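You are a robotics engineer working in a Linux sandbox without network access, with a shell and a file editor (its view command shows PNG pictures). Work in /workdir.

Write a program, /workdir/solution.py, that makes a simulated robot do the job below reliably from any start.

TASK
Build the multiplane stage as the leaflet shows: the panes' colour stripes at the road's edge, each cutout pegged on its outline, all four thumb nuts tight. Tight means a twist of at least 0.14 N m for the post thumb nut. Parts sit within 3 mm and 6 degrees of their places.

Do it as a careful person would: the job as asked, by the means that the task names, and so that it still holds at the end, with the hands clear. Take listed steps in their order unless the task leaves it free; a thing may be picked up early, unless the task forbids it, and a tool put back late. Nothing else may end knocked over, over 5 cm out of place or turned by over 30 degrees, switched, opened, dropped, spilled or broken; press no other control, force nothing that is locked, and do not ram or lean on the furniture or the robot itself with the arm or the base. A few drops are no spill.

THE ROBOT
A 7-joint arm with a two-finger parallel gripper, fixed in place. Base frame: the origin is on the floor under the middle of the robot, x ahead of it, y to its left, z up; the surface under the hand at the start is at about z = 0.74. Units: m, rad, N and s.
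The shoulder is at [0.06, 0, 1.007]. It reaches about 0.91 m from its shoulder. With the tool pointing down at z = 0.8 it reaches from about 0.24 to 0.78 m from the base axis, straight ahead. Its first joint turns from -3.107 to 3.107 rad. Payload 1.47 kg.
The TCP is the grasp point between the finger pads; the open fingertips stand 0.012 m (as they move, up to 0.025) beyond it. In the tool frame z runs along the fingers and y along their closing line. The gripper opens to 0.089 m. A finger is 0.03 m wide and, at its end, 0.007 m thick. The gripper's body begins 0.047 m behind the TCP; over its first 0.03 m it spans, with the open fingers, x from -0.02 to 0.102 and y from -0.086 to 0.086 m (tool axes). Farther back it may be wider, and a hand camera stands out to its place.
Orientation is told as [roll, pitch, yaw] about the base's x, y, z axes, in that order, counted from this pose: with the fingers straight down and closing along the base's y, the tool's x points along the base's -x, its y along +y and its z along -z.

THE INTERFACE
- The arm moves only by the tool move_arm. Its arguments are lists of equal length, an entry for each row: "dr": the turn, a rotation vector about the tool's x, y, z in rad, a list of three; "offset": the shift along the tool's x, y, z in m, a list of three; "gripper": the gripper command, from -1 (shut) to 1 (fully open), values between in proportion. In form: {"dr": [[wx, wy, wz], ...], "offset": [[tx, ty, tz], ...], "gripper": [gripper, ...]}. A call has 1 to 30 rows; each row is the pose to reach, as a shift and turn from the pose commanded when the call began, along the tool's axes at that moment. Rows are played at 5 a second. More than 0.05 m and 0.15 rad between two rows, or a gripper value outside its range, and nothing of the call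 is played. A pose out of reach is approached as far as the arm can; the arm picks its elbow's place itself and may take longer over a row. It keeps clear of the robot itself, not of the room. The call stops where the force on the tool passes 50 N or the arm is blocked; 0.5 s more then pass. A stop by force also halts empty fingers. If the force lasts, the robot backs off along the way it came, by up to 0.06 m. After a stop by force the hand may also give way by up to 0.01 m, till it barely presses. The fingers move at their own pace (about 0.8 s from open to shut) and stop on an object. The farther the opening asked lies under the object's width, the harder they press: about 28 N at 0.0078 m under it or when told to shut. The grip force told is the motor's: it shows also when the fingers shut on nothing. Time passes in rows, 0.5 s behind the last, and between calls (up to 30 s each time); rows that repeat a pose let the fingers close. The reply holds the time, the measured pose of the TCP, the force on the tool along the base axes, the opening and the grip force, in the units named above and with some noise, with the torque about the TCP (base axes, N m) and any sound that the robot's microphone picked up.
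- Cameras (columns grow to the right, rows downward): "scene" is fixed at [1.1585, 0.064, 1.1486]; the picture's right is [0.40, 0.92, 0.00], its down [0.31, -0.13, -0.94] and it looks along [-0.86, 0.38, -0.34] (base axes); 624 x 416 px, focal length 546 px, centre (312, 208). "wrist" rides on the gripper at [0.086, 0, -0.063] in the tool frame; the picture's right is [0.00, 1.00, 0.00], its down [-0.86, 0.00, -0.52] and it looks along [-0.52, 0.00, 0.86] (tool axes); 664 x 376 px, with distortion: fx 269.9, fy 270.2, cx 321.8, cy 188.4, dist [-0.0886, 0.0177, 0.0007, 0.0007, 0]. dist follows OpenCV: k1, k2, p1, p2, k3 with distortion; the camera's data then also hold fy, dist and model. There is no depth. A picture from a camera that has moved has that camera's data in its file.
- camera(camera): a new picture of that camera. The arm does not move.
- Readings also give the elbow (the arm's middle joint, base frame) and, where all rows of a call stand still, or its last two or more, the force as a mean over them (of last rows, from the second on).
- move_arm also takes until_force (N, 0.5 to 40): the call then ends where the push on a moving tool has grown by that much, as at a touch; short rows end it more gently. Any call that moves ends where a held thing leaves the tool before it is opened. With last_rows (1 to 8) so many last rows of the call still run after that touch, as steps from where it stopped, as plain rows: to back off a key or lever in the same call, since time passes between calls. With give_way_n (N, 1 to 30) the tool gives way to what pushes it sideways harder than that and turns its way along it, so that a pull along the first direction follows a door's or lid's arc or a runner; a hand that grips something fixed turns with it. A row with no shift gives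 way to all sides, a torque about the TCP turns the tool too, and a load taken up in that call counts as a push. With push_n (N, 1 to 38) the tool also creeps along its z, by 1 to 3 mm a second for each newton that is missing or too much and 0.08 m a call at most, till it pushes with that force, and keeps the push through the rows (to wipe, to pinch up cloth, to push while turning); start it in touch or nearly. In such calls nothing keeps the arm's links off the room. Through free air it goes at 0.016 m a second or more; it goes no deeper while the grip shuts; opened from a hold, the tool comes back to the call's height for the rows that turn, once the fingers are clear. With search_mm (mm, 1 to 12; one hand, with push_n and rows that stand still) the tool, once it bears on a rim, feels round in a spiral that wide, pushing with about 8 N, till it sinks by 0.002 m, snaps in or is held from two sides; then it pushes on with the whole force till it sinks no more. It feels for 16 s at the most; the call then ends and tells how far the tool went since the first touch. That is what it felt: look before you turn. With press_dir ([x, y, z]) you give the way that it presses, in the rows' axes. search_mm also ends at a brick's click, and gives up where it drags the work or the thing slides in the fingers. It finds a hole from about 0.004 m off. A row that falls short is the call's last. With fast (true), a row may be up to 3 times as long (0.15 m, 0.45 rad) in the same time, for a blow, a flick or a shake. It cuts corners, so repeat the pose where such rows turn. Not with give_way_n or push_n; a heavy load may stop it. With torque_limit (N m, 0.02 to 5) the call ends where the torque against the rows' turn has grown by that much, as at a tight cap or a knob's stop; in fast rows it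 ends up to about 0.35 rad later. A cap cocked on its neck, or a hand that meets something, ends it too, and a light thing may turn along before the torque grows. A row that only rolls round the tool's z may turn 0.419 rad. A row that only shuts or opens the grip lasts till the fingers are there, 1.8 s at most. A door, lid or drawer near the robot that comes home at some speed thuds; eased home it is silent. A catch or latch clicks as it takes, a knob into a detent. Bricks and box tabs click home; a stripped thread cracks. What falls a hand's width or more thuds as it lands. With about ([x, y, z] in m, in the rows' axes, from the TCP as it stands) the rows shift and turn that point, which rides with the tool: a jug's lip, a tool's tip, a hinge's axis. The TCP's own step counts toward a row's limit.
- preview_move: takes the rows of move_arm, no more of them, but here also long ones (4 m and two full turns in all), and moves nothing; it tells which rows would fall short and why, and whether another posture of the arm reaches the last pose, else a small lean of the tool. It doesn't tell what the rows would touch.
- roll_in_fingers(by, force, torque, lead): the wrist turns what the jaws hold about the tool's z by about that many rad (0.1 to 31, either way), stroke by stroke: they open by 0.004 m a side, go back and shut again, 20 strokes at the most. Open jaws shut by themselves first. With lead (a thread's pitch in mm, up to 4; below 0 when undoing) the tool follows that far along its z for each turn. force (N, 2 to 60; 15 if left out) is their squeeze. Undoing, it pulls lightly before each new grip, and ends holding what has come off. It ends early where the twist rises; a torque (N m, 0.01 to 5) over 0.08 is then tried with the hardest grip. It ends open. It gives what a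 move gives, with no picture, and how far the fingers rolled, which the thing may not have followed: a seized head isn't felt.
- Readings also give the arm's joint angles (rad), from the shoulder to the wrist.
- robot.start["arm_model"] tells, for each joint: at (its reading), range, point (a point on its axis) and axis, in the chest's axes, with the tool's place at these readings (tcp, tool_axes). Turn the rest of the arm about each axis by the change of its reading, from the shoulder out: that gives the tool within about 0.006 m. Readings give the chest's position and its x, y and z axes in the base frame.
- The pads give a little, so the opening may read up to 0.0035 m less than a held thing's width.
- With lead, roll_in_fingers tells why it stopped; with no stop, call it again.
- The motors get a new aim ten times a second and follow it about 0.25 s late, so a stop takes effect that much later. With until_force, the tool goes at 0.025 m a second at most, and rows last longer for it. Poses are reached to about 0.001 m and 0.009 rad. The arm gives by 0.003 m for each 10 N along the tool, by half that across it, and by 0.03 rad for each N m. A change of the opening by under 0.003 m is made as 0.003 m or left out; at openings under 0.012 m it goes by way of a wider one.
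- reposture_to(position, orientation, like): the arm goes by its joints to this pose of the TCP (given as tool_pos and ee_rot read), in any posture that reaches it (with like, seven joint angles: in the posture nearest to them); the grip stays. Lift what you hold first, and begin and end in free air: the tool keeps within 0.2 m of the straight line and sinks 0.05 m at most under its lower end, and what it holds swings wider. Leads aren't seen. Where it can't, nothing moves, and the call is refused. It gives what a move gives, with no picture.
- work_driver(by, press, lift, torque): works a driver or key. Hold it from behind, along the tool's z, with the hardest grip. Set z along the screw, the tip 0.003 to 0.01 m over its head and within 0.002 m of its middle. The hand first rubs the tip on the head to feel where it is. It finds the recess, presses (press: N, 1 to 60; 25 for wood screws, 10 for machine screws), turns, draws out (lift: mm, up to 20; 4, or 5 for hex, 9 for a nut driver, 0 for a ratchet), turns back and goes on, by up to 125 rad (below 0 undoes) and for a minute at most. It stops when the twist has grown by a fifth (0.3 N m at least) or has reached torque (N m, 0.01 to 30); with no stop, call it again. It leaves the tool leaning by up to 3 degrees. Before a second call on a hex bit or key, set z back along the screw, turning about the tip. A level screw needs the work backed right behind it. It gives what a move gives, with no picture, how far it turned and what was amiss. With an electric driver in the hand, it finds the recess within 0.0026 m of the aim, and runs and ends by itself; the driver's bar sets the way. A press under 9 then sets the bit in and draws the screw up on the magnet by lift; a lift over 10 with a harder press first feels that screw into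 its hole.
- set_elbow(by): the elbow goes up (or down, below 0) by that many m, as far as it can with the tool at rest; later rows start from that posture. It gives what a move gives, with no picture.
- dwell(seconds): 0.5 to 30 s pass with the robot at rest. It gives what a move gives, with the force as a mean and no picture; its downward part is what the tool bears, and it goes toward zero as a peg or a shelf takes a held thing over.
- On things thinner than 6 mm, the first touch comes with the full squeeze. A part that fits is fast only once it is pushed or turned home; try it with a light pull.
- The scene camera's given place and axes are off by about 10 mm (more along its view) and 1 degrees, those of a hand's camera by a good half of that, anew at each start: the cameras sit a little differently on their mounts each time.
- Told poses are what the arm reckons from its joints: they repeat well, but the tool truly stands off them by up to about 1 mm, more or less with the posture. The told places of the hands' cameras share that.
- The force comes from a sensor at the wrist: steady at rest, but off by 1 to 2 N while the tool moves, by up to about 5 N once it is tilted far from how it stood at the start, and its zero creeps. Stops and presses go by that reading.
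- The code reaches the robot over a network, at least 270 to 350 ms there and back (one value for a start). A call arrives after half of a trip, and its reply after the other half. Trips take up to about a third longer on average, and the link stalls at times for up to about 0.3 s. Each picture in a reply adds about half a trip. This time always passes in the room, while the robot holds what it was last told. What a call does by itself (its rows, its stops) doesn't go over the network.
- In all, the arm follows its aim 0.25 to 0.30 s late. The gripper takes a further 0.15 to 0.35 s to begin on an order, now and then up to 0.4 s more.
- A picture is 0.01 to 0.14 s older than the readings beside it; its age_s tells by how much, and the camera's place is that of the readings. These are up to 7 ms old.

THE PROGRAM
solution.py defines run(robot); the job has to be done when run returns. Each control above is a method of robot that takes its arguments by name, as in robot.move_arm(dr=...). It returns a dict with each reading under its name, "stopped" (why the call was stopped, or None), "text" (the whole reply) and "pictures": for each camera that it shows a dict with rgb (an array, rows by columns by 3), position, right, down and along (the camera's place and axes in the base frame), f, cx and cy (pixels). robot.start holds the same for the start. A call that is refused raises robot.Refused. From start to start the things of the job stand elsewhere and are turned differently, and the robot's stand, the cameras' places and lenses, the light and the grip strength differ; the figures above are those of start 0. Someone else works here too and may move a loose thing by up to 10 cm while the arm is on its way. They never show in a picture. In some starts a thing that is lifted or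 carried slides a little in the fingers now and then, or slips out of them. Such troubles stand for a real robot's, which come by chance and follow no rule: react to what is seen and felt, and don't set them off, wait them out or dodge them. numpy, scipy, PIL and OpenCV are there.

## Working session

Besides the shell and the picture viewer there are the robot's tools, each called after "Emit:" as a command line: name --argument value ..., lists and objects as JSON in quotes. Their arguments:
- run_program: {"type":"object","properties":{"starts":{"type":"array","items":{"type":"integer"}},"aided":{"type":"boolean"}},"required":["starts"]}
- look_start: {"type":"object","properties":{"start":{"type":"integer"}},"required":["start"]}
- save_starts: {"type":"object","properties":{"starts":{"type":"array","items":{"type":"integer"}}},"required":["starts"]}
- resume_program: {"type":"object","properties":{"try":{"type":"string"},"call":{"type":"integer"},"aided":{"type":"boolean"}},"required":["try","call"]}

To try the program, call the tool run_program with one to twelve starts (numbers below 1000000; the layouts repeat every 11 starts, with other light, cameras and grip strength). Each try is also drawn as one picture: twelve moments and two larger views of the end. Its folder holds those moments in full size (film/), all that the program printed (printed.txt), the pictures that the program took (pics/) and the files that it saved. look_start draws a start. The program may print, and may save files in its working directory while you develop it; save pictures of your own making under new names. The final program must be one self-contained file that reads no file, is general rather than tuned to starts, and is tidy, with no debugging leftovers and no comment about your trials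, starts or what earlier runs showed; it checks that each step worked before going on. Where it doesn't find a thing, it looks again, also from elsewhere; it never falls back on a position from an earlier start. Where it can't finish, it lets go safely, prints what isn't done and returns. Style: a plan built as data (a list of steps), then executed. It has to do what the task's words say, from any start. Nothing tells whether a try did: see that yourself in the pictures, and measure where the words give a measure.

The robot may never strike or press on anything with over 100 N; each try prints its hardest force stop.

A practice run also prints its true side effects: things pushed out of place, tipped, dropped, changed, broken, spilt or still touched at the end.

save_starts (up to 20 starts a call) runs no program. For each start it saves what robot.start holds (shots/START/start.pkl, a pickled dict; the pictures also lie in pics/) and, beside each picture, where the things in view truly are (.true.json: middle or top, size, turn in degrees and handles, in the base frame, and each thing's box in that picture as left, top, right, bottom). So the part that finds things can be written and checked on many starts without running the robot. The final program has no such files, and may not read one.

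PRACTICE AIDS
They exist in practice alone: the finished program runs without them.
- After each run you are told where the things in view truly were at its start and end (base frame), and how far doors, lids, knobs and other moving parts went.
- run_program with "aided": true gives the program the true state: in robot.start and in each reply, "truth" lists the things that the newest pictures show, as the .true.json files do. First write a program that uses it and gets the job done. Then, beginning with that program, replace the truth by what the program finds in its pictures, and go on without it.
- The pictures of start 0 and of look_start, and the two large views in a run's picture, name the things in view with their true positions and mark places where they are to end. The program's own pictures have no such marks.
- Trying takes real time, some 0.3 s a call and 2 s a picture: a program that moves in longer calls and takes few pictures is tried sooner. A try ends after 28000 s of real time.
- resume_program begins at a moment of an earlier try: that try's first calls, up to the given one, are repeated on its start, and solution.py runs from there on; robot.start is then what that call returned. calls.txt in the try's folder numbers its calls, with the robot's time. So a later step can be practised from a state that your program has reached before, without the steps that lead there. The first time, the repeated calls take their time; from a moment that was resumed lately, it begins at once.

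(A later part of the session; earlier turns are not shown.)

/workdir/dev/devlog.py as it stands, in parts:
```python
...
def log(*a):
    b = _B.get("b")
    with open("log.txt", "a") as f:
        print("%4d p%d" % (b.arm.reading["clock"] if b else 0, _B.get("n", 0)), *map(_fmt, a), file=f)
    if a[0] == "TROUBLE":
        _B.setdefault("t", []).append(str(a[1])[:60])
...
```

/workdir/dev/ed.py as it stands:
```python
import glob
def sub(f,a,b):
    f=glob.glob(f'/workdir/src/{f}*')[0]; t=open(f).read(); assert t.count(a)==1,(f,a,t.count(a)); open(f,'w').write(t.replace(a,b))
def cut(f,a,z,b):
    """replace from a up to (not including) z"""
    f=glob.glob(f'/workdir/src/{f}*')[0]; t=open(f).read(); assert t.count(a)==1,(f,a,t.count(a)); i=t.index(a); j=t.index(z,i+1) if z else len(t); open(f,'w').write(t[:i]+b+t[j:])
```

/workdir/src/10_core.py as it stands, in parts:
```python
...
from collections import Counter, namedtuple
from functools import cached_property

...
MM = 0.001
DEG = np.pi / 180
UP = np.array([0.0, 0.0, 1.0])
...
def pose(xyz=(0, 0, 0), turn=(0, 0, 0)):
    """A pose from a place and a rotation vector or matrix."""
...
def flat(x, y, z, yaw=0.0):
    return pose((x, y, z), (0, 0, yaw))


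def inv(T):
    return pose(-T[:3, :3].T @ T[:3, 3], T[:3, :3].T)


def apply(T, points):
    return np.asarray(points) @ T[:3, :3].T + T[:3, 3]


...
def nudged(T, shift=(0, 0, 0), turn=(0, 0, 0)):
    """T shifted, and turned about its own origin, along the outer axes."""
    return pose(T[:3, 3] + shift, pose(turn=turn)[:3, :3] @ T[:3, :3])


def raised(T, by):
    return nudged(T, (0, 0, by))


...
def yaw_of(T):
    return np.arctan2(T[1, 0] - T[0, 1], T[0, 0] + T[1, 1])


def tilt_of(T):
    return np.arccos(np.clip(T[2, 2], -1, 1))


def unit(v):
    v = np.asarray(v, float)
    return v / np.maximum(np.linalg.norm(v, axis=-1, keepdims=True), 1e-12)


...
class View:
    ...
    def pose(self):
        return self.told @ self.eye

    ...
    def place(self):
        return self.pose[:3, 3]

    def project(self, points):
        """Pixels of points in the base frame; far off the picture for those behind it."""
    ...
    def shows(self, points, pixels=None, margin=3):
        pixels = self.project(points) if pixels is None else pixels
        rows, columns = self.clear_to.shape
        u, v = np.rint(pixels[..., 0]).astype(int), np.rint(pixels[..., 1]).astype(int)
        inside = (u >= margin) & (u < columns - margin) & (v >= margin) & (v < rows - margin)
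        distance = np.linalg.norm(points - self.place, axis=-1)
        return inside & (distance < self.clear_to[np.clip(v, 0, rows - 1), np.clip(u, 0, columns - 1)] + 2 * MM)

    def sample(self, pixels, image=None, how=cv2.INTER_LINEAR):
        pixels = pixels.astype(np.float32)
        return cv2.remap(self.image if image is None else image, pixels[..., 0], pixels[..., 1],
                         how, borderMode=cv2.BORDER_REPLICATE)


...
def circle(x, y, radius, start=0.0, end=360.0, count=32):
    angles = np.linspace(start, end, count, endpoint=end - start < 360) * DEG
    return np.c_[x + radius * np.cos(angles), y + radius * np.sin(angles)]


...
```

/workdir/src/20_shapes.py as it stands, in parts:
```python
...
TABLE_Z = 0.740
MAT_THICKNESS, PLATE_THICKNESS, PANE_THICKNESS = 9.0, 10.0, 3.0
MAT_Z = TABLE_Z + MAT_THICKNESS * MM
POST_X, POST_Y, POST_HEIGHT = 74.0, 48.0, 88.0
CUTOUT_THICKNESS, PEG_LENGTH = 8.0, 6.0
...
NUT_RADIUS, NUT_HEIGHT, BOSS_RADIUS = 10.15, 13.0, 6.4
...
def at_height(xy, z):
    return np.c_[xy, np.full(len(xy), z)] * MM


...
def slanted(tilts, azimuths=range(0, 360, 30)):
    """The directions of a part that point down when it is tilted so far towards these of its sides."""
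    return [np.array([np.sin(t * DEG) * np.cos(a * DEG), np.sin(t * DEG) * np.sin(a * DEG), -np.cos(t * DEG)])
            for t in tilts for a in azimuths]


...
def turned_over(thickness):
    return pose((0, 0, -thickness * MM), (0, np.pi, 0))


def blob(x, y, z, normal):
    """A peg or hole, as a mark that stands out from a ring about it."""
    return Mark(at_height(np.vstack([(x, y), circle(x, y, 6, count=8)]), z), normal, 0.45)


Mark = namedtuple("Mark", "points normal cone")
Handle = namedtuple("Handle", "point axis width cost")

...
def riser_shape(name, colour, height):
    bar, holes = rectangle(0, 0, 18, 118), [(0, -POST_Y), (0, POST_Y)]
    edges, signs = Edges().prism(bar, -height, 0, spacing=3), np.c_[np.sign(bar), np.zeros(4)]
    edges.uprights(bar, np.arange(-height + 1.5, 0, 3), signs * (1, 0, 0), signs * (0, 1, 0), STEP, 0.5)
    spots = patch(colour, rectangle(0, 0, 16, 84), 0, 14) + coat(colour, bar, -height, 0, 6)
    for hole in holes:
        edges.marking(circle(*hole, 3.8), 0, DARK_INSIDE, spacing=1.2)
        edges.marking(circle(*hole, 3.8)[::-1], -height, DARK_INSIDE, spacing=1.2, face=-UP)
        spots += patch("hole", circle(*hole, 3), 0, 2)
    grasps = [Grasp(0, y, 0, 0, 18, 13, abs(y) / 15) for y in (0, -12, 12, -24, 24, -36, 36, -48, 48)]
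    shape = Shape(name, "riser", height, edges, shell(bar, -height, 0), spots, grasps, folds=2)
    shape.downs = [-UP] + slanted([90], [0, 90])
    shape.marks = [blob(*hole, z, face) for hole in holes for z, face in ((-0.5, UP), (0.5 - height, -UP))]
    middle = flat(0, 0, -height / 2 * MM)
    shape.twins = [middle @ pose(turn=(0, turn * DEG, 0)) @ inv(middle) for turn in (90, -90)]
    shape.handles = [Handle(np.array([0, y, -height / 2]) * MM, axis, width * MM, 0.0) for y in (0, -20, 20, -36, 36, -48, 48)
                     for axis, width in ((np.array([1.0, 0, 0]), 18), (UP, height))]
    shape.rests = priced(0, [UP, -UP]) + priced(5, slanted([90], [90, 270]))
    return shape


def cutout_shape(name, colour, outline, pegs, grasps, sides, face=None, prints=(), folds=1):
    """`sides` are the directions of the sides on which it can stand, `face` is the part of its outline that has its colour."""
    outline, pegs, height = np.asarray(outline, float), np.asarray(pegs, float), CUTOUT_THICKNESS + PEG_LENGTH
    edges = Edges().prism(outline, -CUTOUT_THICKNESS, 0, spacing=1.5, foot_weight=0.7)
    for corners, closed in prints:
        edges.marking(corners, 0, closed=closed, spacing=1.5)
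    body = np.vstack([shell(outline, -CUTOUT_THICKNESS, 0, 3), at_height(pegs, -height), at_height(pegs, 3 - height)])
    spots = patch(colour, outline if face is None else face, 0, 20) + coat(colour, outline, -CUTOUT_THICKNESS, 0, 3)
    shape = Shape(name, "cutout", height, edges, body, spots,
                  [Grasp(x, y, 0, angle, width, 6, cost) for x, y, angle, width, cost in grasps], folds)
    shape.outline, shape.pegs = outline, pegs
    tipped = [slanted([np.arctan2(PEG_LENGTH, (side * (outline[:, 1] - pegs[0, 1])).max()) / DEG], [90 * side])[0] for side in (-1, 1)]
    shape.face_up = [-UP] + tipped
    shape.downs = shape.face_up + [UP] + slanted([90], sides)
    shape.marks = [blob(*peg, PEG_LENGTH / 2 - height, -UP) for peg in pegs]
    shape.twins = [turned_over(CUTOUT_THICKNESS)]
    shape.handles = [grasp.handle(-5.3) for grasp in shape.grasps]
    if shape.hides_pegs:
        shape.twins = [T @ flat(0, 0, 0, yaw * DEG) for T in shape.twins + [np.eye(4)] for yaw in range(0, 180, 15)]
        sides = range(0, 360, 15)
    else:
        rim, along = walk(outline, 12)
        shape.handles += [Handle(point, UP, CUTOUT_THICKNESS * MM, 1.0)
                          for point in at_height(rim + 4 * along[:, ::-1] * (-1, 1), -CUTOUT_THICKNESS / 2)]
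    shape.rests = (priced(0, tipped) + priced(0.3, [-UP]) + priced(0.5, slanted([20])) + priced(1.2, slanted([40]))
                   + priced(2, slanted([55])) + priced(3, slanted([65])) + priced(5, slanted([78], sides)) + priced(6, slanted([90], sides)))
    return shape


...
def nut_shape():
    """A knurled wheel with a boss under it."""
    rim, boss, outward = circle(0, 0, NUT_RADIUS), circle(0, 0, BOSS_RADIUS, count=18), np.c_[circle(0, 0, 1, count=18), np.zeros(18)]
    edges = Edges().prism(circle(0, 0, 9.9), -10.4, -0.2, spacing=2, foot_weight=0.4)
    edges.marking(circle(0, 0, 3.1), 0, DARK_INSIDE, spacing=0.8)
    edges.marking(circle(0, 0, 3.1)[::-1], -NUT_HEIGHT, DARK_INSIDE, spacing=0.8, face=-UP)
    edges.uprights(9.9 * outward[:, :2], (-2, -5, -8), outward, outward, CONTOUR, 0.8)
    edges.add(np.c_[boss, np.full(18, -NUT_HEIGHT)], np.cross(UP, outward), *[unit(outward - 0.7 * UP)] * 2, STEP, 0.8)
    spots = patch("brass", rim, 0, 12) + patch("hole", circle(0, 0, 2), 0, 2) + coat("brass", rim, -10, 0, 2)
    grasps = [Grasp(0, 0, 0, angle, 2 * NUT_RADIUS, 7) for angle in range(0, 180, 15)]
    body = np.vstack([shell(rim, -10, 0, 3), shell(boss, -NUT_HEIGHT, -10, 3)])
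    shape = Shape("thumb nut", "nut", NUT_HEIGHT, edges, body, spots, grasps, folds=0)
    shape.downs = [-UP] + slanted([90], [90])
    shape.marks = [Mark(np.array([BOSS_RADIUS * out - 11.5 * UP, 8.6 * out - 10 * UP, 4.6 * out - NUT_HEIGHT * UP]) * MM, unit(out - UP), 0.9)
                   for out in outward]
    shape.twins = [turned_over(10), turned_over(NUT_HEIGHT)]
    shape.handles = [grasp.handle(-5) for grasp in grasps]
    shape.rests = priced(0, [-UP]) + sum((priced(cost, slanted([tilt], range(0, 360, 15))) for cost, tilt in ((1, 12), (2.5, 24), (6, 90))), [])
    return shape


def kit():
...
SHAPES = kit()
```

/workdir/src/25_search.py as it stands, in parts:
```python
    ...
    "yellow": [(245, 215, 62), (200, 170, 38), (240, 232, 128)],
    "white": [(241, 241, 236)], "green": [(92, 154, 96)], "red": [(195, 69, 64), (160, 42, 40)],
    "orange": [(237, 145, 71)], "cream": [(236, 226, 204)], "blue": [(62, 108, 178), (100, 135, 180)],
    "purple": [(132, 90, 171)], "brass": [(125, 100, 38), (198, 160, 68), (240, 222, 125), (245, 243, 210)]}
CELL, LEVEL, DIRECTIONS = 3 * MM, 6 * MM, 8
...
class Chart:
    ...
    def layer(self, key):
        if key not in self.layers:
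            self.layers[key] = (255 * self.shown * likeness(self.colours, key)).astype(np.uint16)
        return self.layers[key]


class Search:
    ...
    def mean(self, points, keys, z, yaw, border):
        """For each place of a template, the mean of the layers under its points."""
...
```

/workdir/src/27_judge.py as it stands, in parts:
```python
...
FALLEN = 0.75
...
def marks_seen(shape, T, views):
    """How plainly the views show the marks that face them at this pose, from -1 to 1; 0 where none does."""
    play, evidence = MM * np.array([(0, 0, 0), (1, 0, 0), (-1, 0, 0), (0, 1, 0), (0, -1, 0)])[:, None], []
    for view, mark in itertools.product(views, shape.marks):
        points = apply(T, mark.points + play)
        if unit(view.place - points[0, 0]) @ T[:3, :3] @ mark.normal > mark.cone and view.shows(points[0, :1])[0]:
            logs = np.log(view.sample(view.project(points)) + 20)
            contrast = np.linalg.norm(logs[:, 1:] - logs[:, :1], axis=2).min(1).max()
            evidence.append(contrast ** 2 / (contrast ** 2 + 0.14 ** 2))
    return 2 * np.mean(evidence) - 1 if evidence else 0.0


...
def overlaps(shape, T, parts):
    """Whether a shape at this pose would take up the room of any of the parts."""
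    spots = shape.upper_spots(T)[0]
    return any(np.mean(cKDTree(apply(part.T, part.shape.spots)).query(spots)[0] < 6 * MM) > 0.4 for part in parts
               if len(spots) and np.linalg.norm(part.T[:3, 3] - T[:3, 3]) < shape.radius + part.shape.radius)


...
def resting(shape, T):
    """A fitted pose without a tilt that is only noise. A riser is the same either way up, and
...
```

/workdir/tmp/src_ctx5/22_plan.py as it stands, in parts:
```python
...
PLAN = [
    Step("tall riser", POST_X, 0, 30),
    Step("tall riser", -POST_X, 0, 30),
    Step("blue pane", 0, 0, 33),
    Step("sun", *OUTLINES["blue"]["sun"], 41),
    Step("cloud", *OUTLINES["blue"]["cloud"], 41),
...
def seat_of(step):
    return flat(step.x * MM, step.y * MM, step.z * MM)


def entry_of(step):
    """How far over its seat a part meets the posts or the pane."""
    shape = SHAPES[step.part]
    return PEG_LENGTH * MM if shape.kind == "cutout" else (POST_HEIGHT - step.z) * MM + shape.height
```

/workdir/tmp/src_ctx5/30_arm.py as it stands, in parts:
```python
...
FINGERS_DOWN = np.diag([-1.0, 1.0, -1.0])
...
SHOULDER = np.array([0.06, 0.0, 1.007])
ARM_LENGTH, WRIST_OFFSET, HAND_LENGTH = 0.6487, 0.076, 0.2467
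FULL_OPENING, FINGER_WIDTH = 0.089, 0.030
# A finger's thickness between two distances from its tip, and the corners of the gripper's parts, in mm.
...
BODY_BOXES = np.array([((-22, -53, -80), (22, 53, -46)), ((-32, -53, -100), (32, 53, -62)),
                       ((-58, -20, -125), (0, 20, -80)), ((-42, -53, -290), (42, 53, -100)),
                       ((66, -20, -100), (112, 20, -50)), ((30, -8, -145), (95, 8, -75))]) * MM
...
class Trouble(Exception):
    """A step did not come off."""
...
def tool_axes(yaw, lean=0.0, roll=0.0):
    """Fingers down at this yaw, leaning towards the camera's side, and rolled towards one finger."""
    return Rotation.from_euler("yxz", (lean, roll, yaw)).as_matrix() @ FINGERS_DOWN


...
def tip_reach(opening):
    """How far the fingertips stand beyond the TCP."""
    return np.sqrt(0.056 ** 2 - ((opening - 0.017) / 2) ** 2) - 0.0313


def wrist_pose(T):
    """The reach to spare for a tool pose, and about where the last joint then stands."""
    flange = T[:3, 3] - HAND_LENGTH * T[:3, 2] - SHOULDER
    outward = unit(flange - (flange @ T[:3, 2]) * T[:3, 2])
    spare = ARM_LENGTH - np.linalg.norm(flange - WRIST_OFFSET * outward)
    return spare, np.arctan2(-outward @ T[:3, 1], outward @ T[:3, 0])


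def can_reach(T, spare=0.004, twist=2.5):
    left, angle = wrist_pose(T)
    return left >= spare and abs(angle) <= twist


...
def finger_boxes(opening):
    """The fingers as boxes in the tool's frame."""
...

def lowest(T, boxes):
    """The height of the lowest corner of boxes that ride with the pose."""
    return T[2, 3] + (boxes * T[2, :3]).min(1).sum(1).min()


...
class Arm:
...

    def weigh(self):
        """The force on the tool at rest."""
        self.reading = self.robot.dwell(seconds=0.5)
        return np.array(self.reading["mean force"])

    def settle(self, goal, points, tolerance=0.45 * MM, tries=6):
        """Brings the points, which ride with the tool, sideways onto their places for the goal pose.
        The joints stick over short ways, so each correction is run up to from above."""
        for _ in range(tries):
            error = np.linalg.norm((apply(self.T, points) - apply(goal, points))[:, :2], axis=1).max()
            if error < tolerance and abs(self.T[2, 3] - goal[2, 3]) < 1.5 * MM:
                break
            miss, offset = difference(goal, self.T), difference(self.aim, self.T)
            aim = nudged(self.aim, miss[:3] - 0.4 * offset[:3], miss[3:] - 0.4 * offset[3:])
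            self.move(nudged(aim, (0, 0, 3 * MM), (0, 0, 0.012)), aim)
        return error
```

```bash
cd /workdir/dev; cat > e2.py <<'E'
from ed import *
# shapes
cut('20','def blob(','Mark = ','')
sub('20','''Mark = namedtuple("Mark", "points normal cone")
''','''# A mark stands out from the points beside it, or else from all round it, for eyes within a cone about its normal.
Mark = namedtuple("Mark", "point normal cone beside", defaults=[None])
''')
sub('20','[blob(*hole, z, face) for hole in holes for z, face in ((-0.5, UP), (0.5 - height, -UP))]','[Mark(point, face, 0.45) for z, face in ((-0.5, UP), (0.5 - height, -UP)) for point in at_height(holes, z)]')
sub('20','''    shape.marks = [blob(*peg, PEG_LENGTH / 2 - height, -UP) for peg in pegs]
''','''    shape.marks = ([Mark(point, -UP, 0.0) for point in at_height(pegs, PEG_LENGTH / 2 - height)]
                   + [Mark(np.r_[np.mean(corners, axis=0), 0] * MM, UP, 0.6) for corners, closed in prints if closed])
''')
cut('20','    shape.marks = [Mark(np.array([BOSS','    shape.twins = [turned_over(10)','''    shape.marks = [Mark((BOSS_RADIUS * out - 11.5 * UP) * MM, unit(out - UP), 0.9, np.array([2.2 * out + 1.5 * UP, -1.8 * out - 1.5 * UP]) * MM)
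                   for out in outward]
''')
sub('20','''    shape.downs = [-UP] + slanted([90], [0, 90])
''','''    shape.downs = [-UP] + slanted([90], [0, 90]) + slanted([25], [0, 90]) + slanted([65], [0])
''')
sub('20','shape.downs = shape.face_up + [UP] + slanted([90], sides)','shape.downs = shape.face_up + [UP] + slanted([90], sides) + slanted([50, 130], [0] if folds > 1 else range(0, 360, 90))')
sub('25','"green": [(92, 154, 96)]','"green": [(92, 154, 96), (56, 118, 52)]')
sub('25','"orange": [(237, 145, 71)]','"orange": [(237, 145, 71), (205, 112, 36)]')
cut('27','    play, evidence =','    return 2 * np.mean','''    play, evidence = MM * np.array([(0, 0, 0), (1, 0, 0), (-1, 0, 0), (0, 1, 0), (0, -1, 0)]), []
    for view, mark in itertools.product(views, shape.marks):
        middles = apply(T, mark.point + play)
        if unit(view.place - middles[0]) @ T[:3, :3] @ mark.normal > mark.cone and view.shows(middles[:1])[0]:
            beside = circle(0, 0, 6 * MM, count=8) @ view.pose[:3, :2].T if mark.beside is None else mark.beside @ T[:3, :3].T
            logs = np.log(view.sample(view.project(middles[:, None] + np.vstack([np.zeros(3), beside]))) + 20)
            contrast = np.linalg.norm(logs[:, 1:] - logs[:, :1], axis=2).min(1).max()
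            evidence.append(contrast ** 2 / (contrast ** 2 + 0.14 ** 2))
''')
# arm
sub('30','''ARM_LENGTH, WRIST_OFFSET, HAND_LENGTH = 0.6487, 0.076, 0.2467
''','''UPPER_ARM, FOREARM, FOREARM_DROOP, WRIST_OFFSET, HAND_LENGTH = 0.2976, 0.3511, 12.8 * DEG, 0.076, 0.2467
''')
sub('30','spare = ARM_LENGTH - np','spare = UPPER_ARM + FOREARM - np')
sub('30','def can_reach(','''def wrist_swing(T):
    """About how far the forearm has to roll for a tool pose, with the elbow up."""
    flange = T[:3, 3] - HAND_LENGTH * T[:3, 2] - SHOULDER
    wrist = flange - WRIST_OFFSET * unit(flange - (flange @ T[:3, 2]) * T[:3, 2])
    span, ahead = np.linalg.norm(wrist), unit(wrist * (1, 1, 0))
    pitch = (np.arcsin(wrist[2] / span) - FOREARM_DROOP
             - np.arccos(np.clip((span ** 2 + FOREARM ** 2 - UPPER_ARM ** 2) / (2 * span * FOREARM), -1, 1)))
    return abs(np.arctan2(T[:3, 2] @ np.cross(UP, ahead), T[:3, 2] @ (np.sin(pitch) * ahead - np.cos(pitch) * UP)))


def can_reach(''')
sub('30','def lowest(T, boxes):','''def hand_boxes(opening):
    return np.vstack([finger_boxes(opening), BODY_BOXES])


def upward(T):
    """The way up within the plane of the pads."""
    return unit(UP - T[2, 1] * T[:3, 1])


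def lowest(T, boxes):''')
cut('30','    def weigh(self):','    def settle(','''    def wait(self):
        self.reading = self.robot.dwell(seconds=0.5)

''')
E
python e2.py; cat > ../src/40_world.py <<'E'


# ---------------------------------------------------------------- what stands where

STAGE_Z = MAT_Z + PLATE_THICKNESS * MM
BLOCK_HEIGHT = 8 * MM
LEAFLET_FOOT, LEAFLET_LEAN = 0.115, 62 * DEG
ROOM, LEAST_ROOM = 6 * MM, 1.5 * MM


class Part:
    """A part of the kit. `seat` is its place on the stage once it is built in."""

    def __init__(self, shape, T, seat=None):
        self.shape, self.T, self.seat, self.pegs_known = shape, T, seat, not shape.hides_pegs

    @property
    def points(self):
        return apply(self.T, self.shape.body)


class World:
    """The stage, the parts and the ground, as they were last seen, and where which grips have failed."""

    def __init__(self, stage):
        self.stage, self.parts, self.failures = stage, [], []
        self.ground, self.mat = np.zeros((0, 3)), None

    @property
    def built(self):
        return [part for part in self.parts if part.seat is not None]

    @property
    def loose(self):
        return [part for part in self.parts if part.seat is None]

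    @property
    def missing(self):
        return Counter(SHAPES[step.part] for step in PLAN) - Counter(part.shape for part in self.parts)

    @property
    def clear_height(self):
        """The height at which the hand and its load pass over everything."""
        return max([STAGE_Z + POST_HEIGHT * MM] + [apply(part.T, part.shape.hull)[:, 2].max() for part in self.loose]) + 0.03

    def besides(self, part):
        return [other for other in self.parts if other is not part]

    def move_stage(self, stage):
        self.stage = stage
        for part in self.built:
            part.T = stage @ part.seat

    def chart_ground(self, search):
        """Maps the table, the mat, and the wooden blocks on which panes and cutouts wait."""
        chart = search.chart(MAT_Z)
        green = ndimage.binary_opening(chart.layer("mat") > 100, iterations=3)
        labels = ndimage.label(green)[0]
        cells = np.argwhere(green & (np.bincount(labels.ravel())[labels] > 800))[:, ::-1]
        if len(cells) < 5000:
            raise Trouble("the mat was not found")
        outline = np.rint(cv2.boxPoints(cv2.minAreaRect(cells.astype(np.float32)))).astype(np.int32)
        mat = cv2.fillConvexPoly(np.zeros(green.shape, np.uint8), outline, 1) > 0
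        xy = chart.points[..., :2]
        solid = [part.points[:, :2] for part in self.parts if part.shape.kind != "pane"]
        covered = cKDTree(np.vstack(solid + [apply(self.stage, SHAPES["base"].body)[:, :2]])).query(xy)[0] < 5 * MM
        wood = search.chart(MAT_Z + BLOCK_HEIGHT).layer("wood") > 80
        blocks = ndimage.binary_opening(wood & ndimage.binary_erosion(mat, iterations=4) & ~covered, np.ones((2, 2)))
        self.ground = np.dstack([xy, np.where(mat, MAT_Z, TABLE_Z) + blocks * BLOCK_HEIGHT]).reshape(-1, 3)
        self.mat = cKDTree(xy[ndimage.binary_erosion(mat, iterations=2)])

    def on_mat(self, points):
        return self.mat.query(points[:, :2], distance_upper_bound=CELL)[0] < CELL

    def block(self, T, shape):
        """Notes that something stands where the shape would lie at this pose."""
        self.ground = np.vstack([self.ground, apply(raised(T, 0.01), shape.body)])

    def grounds(self, shape, anywhere):
        """The heights of what a loose part is likely to lie on, or may lie on at all."""
        grounds = [MAT_Z + BLOCK_HEIGHT] if shape.kind == "pane" else [MAT_Z + MM, TABLE_Z + MM]
        if anywhere:
            grounds += [MAT_Z + 0.013, MAT_Z + 0.03] + sorted({part.T[2, 3].round(2) for part in self.built})[-3:]
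            grounds += [self.stage[2, 3] + POST_HEIGHT * MM] * (shape.kind != "cutout")
        return grounds

    def could_lie(self, shape, T, others):
        """Whether a part could lie at this pose among the others: not sunk, not afloat, and not in the leaflet."""
        points = apply(T, shape.body)
        height = (points[:, 2] - np.where(self.on_mat(points), MAT_Z, TABLE_Z)).min()
        if height < -6 * MM or self.intrusion(T, shape.bounds) > 5 * MM or overlaps(shape, T, others):
            return False
        if height < BLOCK_HEIGHT + 5 * MM:
            return True
        things = np.vstack([apply(self.stage, SHAPES["base"].body)] + [part.points for part in others])
        return gap_to(T, shape.bounds + [[-3 * MM], [3 * MM]], things) < ROOM

    def is_perched(self, part):
        """Whether a part lies on the stage's base or on another part."""
        points = part.points
        under = np.vstack([apply(self.stage, SHAPES["base"].body)] + [other.points for other in self.besides(part)])
        under = under[under[:, 2] < points[:, 2].mean()]
        return np.mean(cKDTree(under[:, :2]).query(points[:, :2])[0] < 2.5 * MM) > 0.1

    def after(self, steps):
        """The world as it will be when these steps are done."""
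        world, names = copy.copy(self), [step.part for step in steps]
        world.parts = self.built + [part for part in self.loose
                                    if names.count(part.shape.name) < sum(other.shape is part.shape for other in self.loose)]
        for step in steps:
            world.parts.append(Part(SHAPES[step.part], self.stage @ seat_of(step), seat_of(step)))
        return world

    def intrusion(self, T, boxes=BODY_BOXES):
        """How far boxes that ride with the pose reach into the room where the leaflet may lean."""
        wall = self.stage @ pose((0, LEAFLET_FOOT, 0), (LEAFLET_LEAN, 0, 0))
        return max(0.0, -lowest(inv(wall) @ T, boxes))

    def obstacles(self, near, without=None):
        """Points on all that stands about a place."""
        points = [self.ground[np.abs(self.ground[:, :2] - near[:2]).max(1) < 0.15],
                  apply(self.stage, SHAPES["base"].body)] + [part.points for part in self.besides(without)]
        points = np.vstack(points)
        return points[np.linalg.norm(points[:, :2] - near[:2], axis=1) < 0.36]


def gap_to(T, boxes, points):
    """How near boxes that ride with the pose come to the points, up to ROOM."""
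    local = apply(inv(T), points[points[:, 2] > lowest(T, boxes) - ROOM])
    local = local[((local > boxes[:, 0].min(0) - ROOM) & (local < boxes[:, 1].max(0) + ROOM)).all(1), None]
    outside = np.maximum(boxes[:, 0] - local, local - boxes[:, 1])
    return np.linalg.norm(np.maximum(outside, 0), axis=2).min(initial=ROOM)


def hand_gap(poses, opening, points, under):
    """How near the hand comes to the points at any of the poses. What stays so far under the fingers doesn't count for them."""
    fingers, gap = finger_boxes(opening), ROOM
    for T in poses:
        gap = min(gap, gap_to(T, fingers, points[points[:, 2] > lowest(T, fingers) - under]), gap_to(T, BODY_BOXES, points))
        if gap == 0:
            break
    return gap
E
cat > ../src/50_grips.py <<'E'


# ---------------------------------------------------------------- choosing grips

RELEASE_GAP, STANDOFF, DEEPEST_DROP = 7 * MM, 0.04, 7 * MM
EASY, UNDER_WAY, DISC_TIP, STEEPEST = 5.0, 0.1, 21 * DEG, 66.5 * DEG
Way = namedtuple("Way", "grasp flip lean depth gap shift skew roll level", defaults=[0, 0, False])


class Grip:
    """A way to take a part that lies face up at T. `tool` is the tool's pose for it, `opening` that
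    of the fingers on their way in, and `holds` are the poses that the part may then have in the
    tool: skewed fingers turn it into line as they shut."""

    way_in = lift = UP

    def __init__(self, way, T):
        grasp, lean, roll = way.grasp, way.lean, way.roll
        self.way, self.width = way, grasp.width
        self.opening = grasp.width / np.cos(way.skew) + 0.034 * abs(np.tan(way.skew)) + way.depth * abs(np.sin(roll)) + way.gap
        from_corner = min(FINGER_WIDTH / 2, 0.3 * way.depth / max(abs(np.sin(lean)), 1e-6))
        contact = np.array([np.sign(lean) * (from_corner - FINGER_WIDTH / 2) + way.shift, 0, tip_reach(grasp.width)])
        sunk = (way.depth - (from_corner + np.sign(lean) * way.shift) * abs(np.sin(lean))
                - (grasp.width / 2 + 7 * MM) * abs(np.sin(roll)))
        frame = flat(*(apply(T, grasp.point) - apply(flat(0, 0, 0, yaw_of(T)), grasp.point)), yaw_of(T)) if way.level else T
        yaw = grasp.angle + (way.flip - 0.5) * np.pi
        self.tool, *aligned = (frame @ pose(grasp.point - sunk * UP - axes @ contact, axes) for axes in (
            tool_axes(yaw + way.skew, lean, roll), tool_axes(yaw, lean, roll), tool_axes(yaw, lean)))
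        self.holds = [inv(tool) @ T for tool in aligned[:2 if roll else 1]]

    def lying(self, part, hold):
        """How the part is to be set down on the plane z = 0. A cutout stays tipped as it is, and a
        disc is tipped so that it falls over its pegs and shows their line."""
        shape = part.shape
        if shape.hides_pegs:
            line = 0 if part.pegs_known else np.arctan2(hold[1, 1], hold[1, 0])
            return shape.lying(slanted([DISC_TIP / DEG], [line / DEG - 90])[0])
        return shape.lying(-part.T[2, :3] if shape.kind == "cutout" else -UP)


class TurningGrip(Grip):
    """A way to take a part by a handle, however it lies, so as to set it down nearer to face up."""

    def __init__(self, way, T):
        handle = way.grasp
        closing = T[:3, :3] @ handle.axis * (1 - 2 * way.flip)
        axes = tool_axes(np.arctan2(-closing[0], closing[1]), way.lean, np.arcsin(closing[2]))
        self.way, self.width, self.opening = way, handle.width, handle.width + way.gap
        self.tool = pose(apply(T, handle.point) - axes @ (way.shift, 0, tip_reach(handle.width) - way.depth), axes)
        self.holds = [inv(self.tool) @ T]

    def best_rest(self, shape, T, hold):
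        """The cheapest (cost, direction that points down, drop) with which to let go of what was taken from T."""
        costs, downs = map(np.array, zip(*shape.rests, (10, -T[2, :3])))
        in_tool = downs @ hold[:3, :3].T
        hand = (hand_boxes(self.width + RELEASE_GAP) * in_tool[:, None, None]).max(2).sum(2).max(1)
        drops = np.maximum(hand + 1.7 * MM - (in_tool @ apply(hold, shape.hull).T).max(1), 0)
        leans = np.arccos(np.clip(in_tool[:, 2], -1, 1))
        costs = costs + drops / (2.5 * MM) + (leans / (50 * DEG)) ** 2 + 50 * ((drops > DEEPEST_DROP) | (leans > STEEPEST))
        return costs.min(), downs[costs.argmin()], drops[costs.argmin()]

    def lying(self, part, hold):
        _, down, drop = self.best_rest(part.shape, part.T, hold)
        return raised(part.shape.lying(down), drop)


def grip_for(way, T):
    return (TurningGrip if isinstance(way.grasp, Handle) else Grip)(way, T)


@cache
def ways_to_grip(shape, fetching):
    """The ways to grip a shape that lies face up, as (cost, way). A part that is only fetched to a
    better place may be taken more steeply and askew."""
    leans = {"riser": [0, 10, 20, 30], "pane": [0, 10, 20], "cutout": [0, 10, 20, 30, 40], "nut": [0, 5, 8, 11]}[shape.kind]
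    lean_cost = 1 / 2 if shape.kind == "nut" and not fetching else 1 / 12
    depths = {1.0: 0, 0.68: 3.0 if shape.kind == "pane" else 1.5}
    shifts, skews, rolls, levels = [0], [0], [0], [False]
    if fetching:
        leans = [0, 10, 20, 30, 40, 47, 54, 60]
        if shape.kind == "nut":
            depths, shifts = {1.4: 0, 1.0: 0.3}, [0, 8, -8]
        elif shape.kind == "pane":
            skews = [0, 10, -10, 20, -20]
        elif shape.kind == "riser":
            depths, skews, rolls = {1.2: 0, 1.0: 0.5}, [0, 15, -15, 30, -30, 45, -45], [0, 10, -10, 20, -20]
        else:
            depths, levels = {2.0: 0.5, 1.6: 0.5, 1.3: 0.5, 1.0: 0, 0.72: 1.5}, [False, True]
    ways = []
    for grasp, flip, lean, depth, gap, shift, skew, roll, level in itertools.product(
            shape.grasps, (0, 1), leans + [-lean for lean in leans[1:5]], depths, (12, 7), shifts, skews, rolls, levels):
        cost = (grasp.cost / (3 if fetching else 1) + abs(lean) * lean_cost + (lean / 40) ** 2 + 0.2 * (lean < 0) + depths[depth]
                + 0.1 * (gap < 12) + abs(shift) / 8 + abs(skew) * shape.radius / 0.9 + abs(roll) / 3 + level * (1 + 3 * (depth < 1.2)))
        ways.append((cost, Way(grasp, flip, lean * DEG, grasp.depth * depth, gap * MM, shift * MM, skew * DEG, roll * DEG, level)))
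    return ways


def ways_to_turn(shape, T):
    """The ways to grip a shape at T by its handles, as (cost, way). Steep fingers touch it with a corner of their pads."""
    ways = []
    for handle in shape.handles:
        slope = abs(T[2, :3] @ handle.axis)
        for flip, lean, depth, shift in itertools.product((0, 1), (0, 15, 30, 40, 50, 58, 65, -15, -28, -37), (14, 9, 5, 3),
                                                          (0, 6, -6, 10, -10, 12.5, -12.5)) if slope < 0.67 else []:
            grip = TurningGrip(Way(handle, flip, lean * DEG, depth * MM, 12 * MM, shift * MM), T)
            if lowest(grip.tool, finger_boxes(grip.width)) > TABLE_Z:
                cost = handle.cost + 2 * slope + (lean / 50) ** 2 + 4.5 / depth + (shift / 11) ** 2 + grip.best_rest(shape, T, grip.holds[0])[0]
                ways += [(cost, grip.way), (cost + 0.1, grip.way._replace(gap=7 * MM))] * int(cost < 50)
    return ways


class Site:
    """The surroundings of a place, with what it costs to work there. Plans keep the whole of
    their margins; work under way may use up most of them."""

    def __init__(self, world, part, T, margin=1.0):
        self.world, self.part, self.shape, self.T, self.margin, self.known = world, part, part.shape, T, margin, {}

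    @cached_property
    def others(self):
        return self.world.obstacles(self.T[:3, 3], self.part)

    @cached_property
    def everything(self):
        return np.vstack([self.others, apply(self.T, self.shape.body)])

    @cached_property
    def overhead(self):
        return self.others[self.others[:, 2] > apply(self.T, self.shape.hull)[:, 2].max() + 8 * MM]

    def gap(self, poses, opening, points):
        return hand_gap(poses, opening, points, 1.2 * MM * self.margin)

    def crowding(self, gap):
        return np.inf if gap < LEAST_ROOM * self.margin else 4 * (1 - gap / ROOM) ** 2 + (1 - gap / ROOM)

    def strain(self, tool):
        """The cost of a tool pose near the end of the arm's range, or near the leaflet."""
        spare, twist = wrist_pose(tool)
        if spare < 3 * MM * self.margin or abs(twist) > 2.85 - 0.3 * self.margin or -tool[2, 2] < np.cos(STEEPEST) - 0.1 * (1 - self.margin):
            return np.inf
        swing = 2.5 * np.clip(wrist_swing(tool) - 1.2, 0, 1) if spare > 0.06 else 0
        return max(0, 1 - spare / 0.015) + max(0, abs(twist) - 2.0) + 0.05 * abs(twist) + swing + 200 * self.world.intrusion(tool)

    def taking(self, grip):
        """The cost of taking the part with a grip; also settles its way in and the direction of its lift."""
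        tool, back = grip.tool, -grip.tool[:3, 2]

        def entering(direction):
            return self.crowding(self.gap([nudged(tool, by * direction) for by in (0, 0.01, 0.025, STANDOFF)], grip.opening, self.everything))

        def lifting(direction):
            shifts = [6 * MM * UP + by * direction for by in (0, 0.015, 0.03, 0.05, 0.08)]
            return self.crowding(min(
                self.gap([tool] + [nudged(tool, shift) for shift in shifts], grip.width, self.others),
                self.gap([nudged(tool, STANDOFF * grip.way_in + by * direction) for by in (0.02, 0.045)], grip.opening, self.others),
                *(gap_to(nudged(self.T, shift), self.shape.bounds, self.overhead) for shift in shifts)))

        cost = self.strain(tool)
        if cost == np.inf or self.crowding(self.gap([tool], grip.opening, self.everything)) == np.inf:
            return np.inf
        extra, _, grip.way_in = min((entering(way) + 0.3 * k, k, way) for k, way in enumerate((back, upward(tool))))
        more, _, grip.lift = min((lifting(way), k, way) for k, way in enumerate((UP, back)))
        return cost + extra + more

    def lowering(self, tool, width, entry):
        """The cost of lowering the tool to a pose from over the entry height, and of opening it there."""
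        key = (np.round(tool, 3) + 0.0).tobytes()
        if key not in self.known:
            cost = self.strain(tool) + self.strain(raised(tool, entry + 5 * MM))
            if cost < np.inf:
                way_down = [raised(tool, by) for by in (0, 0.008, 0.02, 0.035, 0.055)]
                cost += self.crowding(min(self.gap(way_down, width + RELEASE_GAP, self.others), self.gap([tool], width, self.others)))
            self.known[key] = cost
        return self.known[key]

    def seating(self, hold, width, entry):
        """The cheapest (cost, yaw) at which the part, held at `hold`, goes into its seat here."""
        folds = self.shape.folds or 24
        return min((self.lowering(self.T @ flat(0, 0, 0, yaw) @ inv(hold), width, entry), yaw)
                   for yaw in 2 * np.pi * np.arange(folds) / folds)


def choose_grip(world, part, step=None, T=None, limit=np.inf, seat=None):
    """The cheapest (cost, grip) that takes a part from T to its seat for the step; without a step,
    one that only fetches or turns it."""
    site, best = Site(world, part, part.T if T is None else T), (limit, None)
    seat = seat or step and Site(world, part, world.stage @ seat_of(step))
    ways = ways_to_grip(part.shape, step is None) if tilt_of(site.T) < FALLEN else []
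    if step is None and tilt_of(site.T) > 0.45:
        ways = ways + ways_to_turn(part.shape, site.T)
    if step and part.shape.kind == "nut" and can_reach(raised(seat.T, 0.038) @ pose(turn=FINGERS_DOWN), 3 * MM, np.pi):
        ways = [(cost, way) for cost, way in ways if not way.lean]
    for cost, way in sorted(ways, key=lambda way: way[0]):
        if cost >= best[0]:
            break
        cost += sum(0.7 + 2.5 * (failed.flip == way.flip and abs(failed.lean - way.lean) < 0.2) for place, failed in world.failures
                    if failed.grasp is way.grasp and np.linalg.norm(place - site.T[:3, 3]) < 0.02)
        grip = grip_for(way, site.T)
        cost += site.taking(grip)
        if step and cost < best[0]:
            cost += seat.seating(grip.holds[0], grip.width, entry_of(step))[0]
        if cost < best[0]:
            best = cost, grip
    return best


def resting_places(world, part, lying):
    """Poses at which a part could be set down for a new grip: a pane on the tips of the posts,
    beside its holes, and other parts on the open mat, with more room if they may fall over."""
    shape = part.shape
    if shape.kind == "pane":
        return [world.stage @ flat(x, 0, POST_HEIGHT * MM + shape.height, yaw) for yaw in (0, np.pi) for x in (-0.012, 0.012)]
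    lying, unsteady = nudged(lying, -shape.middle(lying) * (1, 1, 0)), tilt_of(part.T) > FALLEN
    things = [world.ground[world.ground[:, 2] > MAT_Z + MM], apply(world.stage, SHAPES["base"].body)]
    things += [world.ground[world.ground[:, 2] < MAT_Z - MM]] * int(unsteady) + [other.points for other in world.besides(part)]
    things, places = cKDTree(np.vstack(things)[:, :2]), []
    middles = world.mat.data[::11]
    for middle in middles[things.query(middles)[0] > 17 * MM]:
        for turn in np.arange(0, 360 / (shape.folds or 360) if abs(lying[2, 2]) > 0.99 else 360, 45) * DEG:
            T = flat(*middle, MAT_Z, yaw_of(world.stage) + turn) @ lying
            footprint = apply(T, shape.body[::7])
            room = things.query(footprint[:, :2])[0].min()
            if room > 7 * MM and world.on_mat(footprint).all():
                places.append((np.linalg.norm(middle - world.stage[:2, 3]) - 12 * min(room, 0.045 if unsteady else 0.025), T))
    return [T for _, T in sorted(places, key=lambda place: place[0])]


def landed(shape, T):
    """About how a part comes to lie that is let go at T."""
    if (0.6 if shape.kind == "cutout" else 0.1) < tilt_of(T) < 1.25:
        return flat(*shape.middle(T)[:2], MAT_Z + shape.height, yaw_of(T))
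    return resting(shape, T)


def choose_rest(world, part, grip, hold, step, later):
    """Where to set down a part that is held at `hold`, so that in the world `later` it can be taken
    to its seat or, failing that, be turned further."""
    seat, best, passed = Site(later, part, later.stage @ seat_of(step)), (np.inf, None), []
    for T in resting_places(world, part, grip.lying(part, hold)):
        if any(np.linalg.norm(T[:3, 3] - other[:3, 3]) < 0.025 and np.abs(T - other).max() < 0.3 for other in passed):
            continue
        cost, yaw = Site(world, part, T).seating(hold, grip.width, 0)
        if cost < EASY:
            passed.append(T)
            T = T @ flat(0, 0, 0, yaw)
            then = landed(part.shape, T)
            if tilt_of(then) < FALLEN:
                cost += choose_grip(later, part, step, then, min(best[0], 2 * EASY), seat)[0]
            else:
                cost += choose_grip(world, part, None, then, 4 * EASY)[0] - 4 * len(passed)
            best = min(best, (cost, T), key=lambda place: place[0])
        if best[0] < 1 + len(passed) / 6:
            break
    return best[1]
E
sed -i 's/from functools import cached_property/from functools import cache, cached_property/' ../src/10_core.py
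```

```text
(no output)
```

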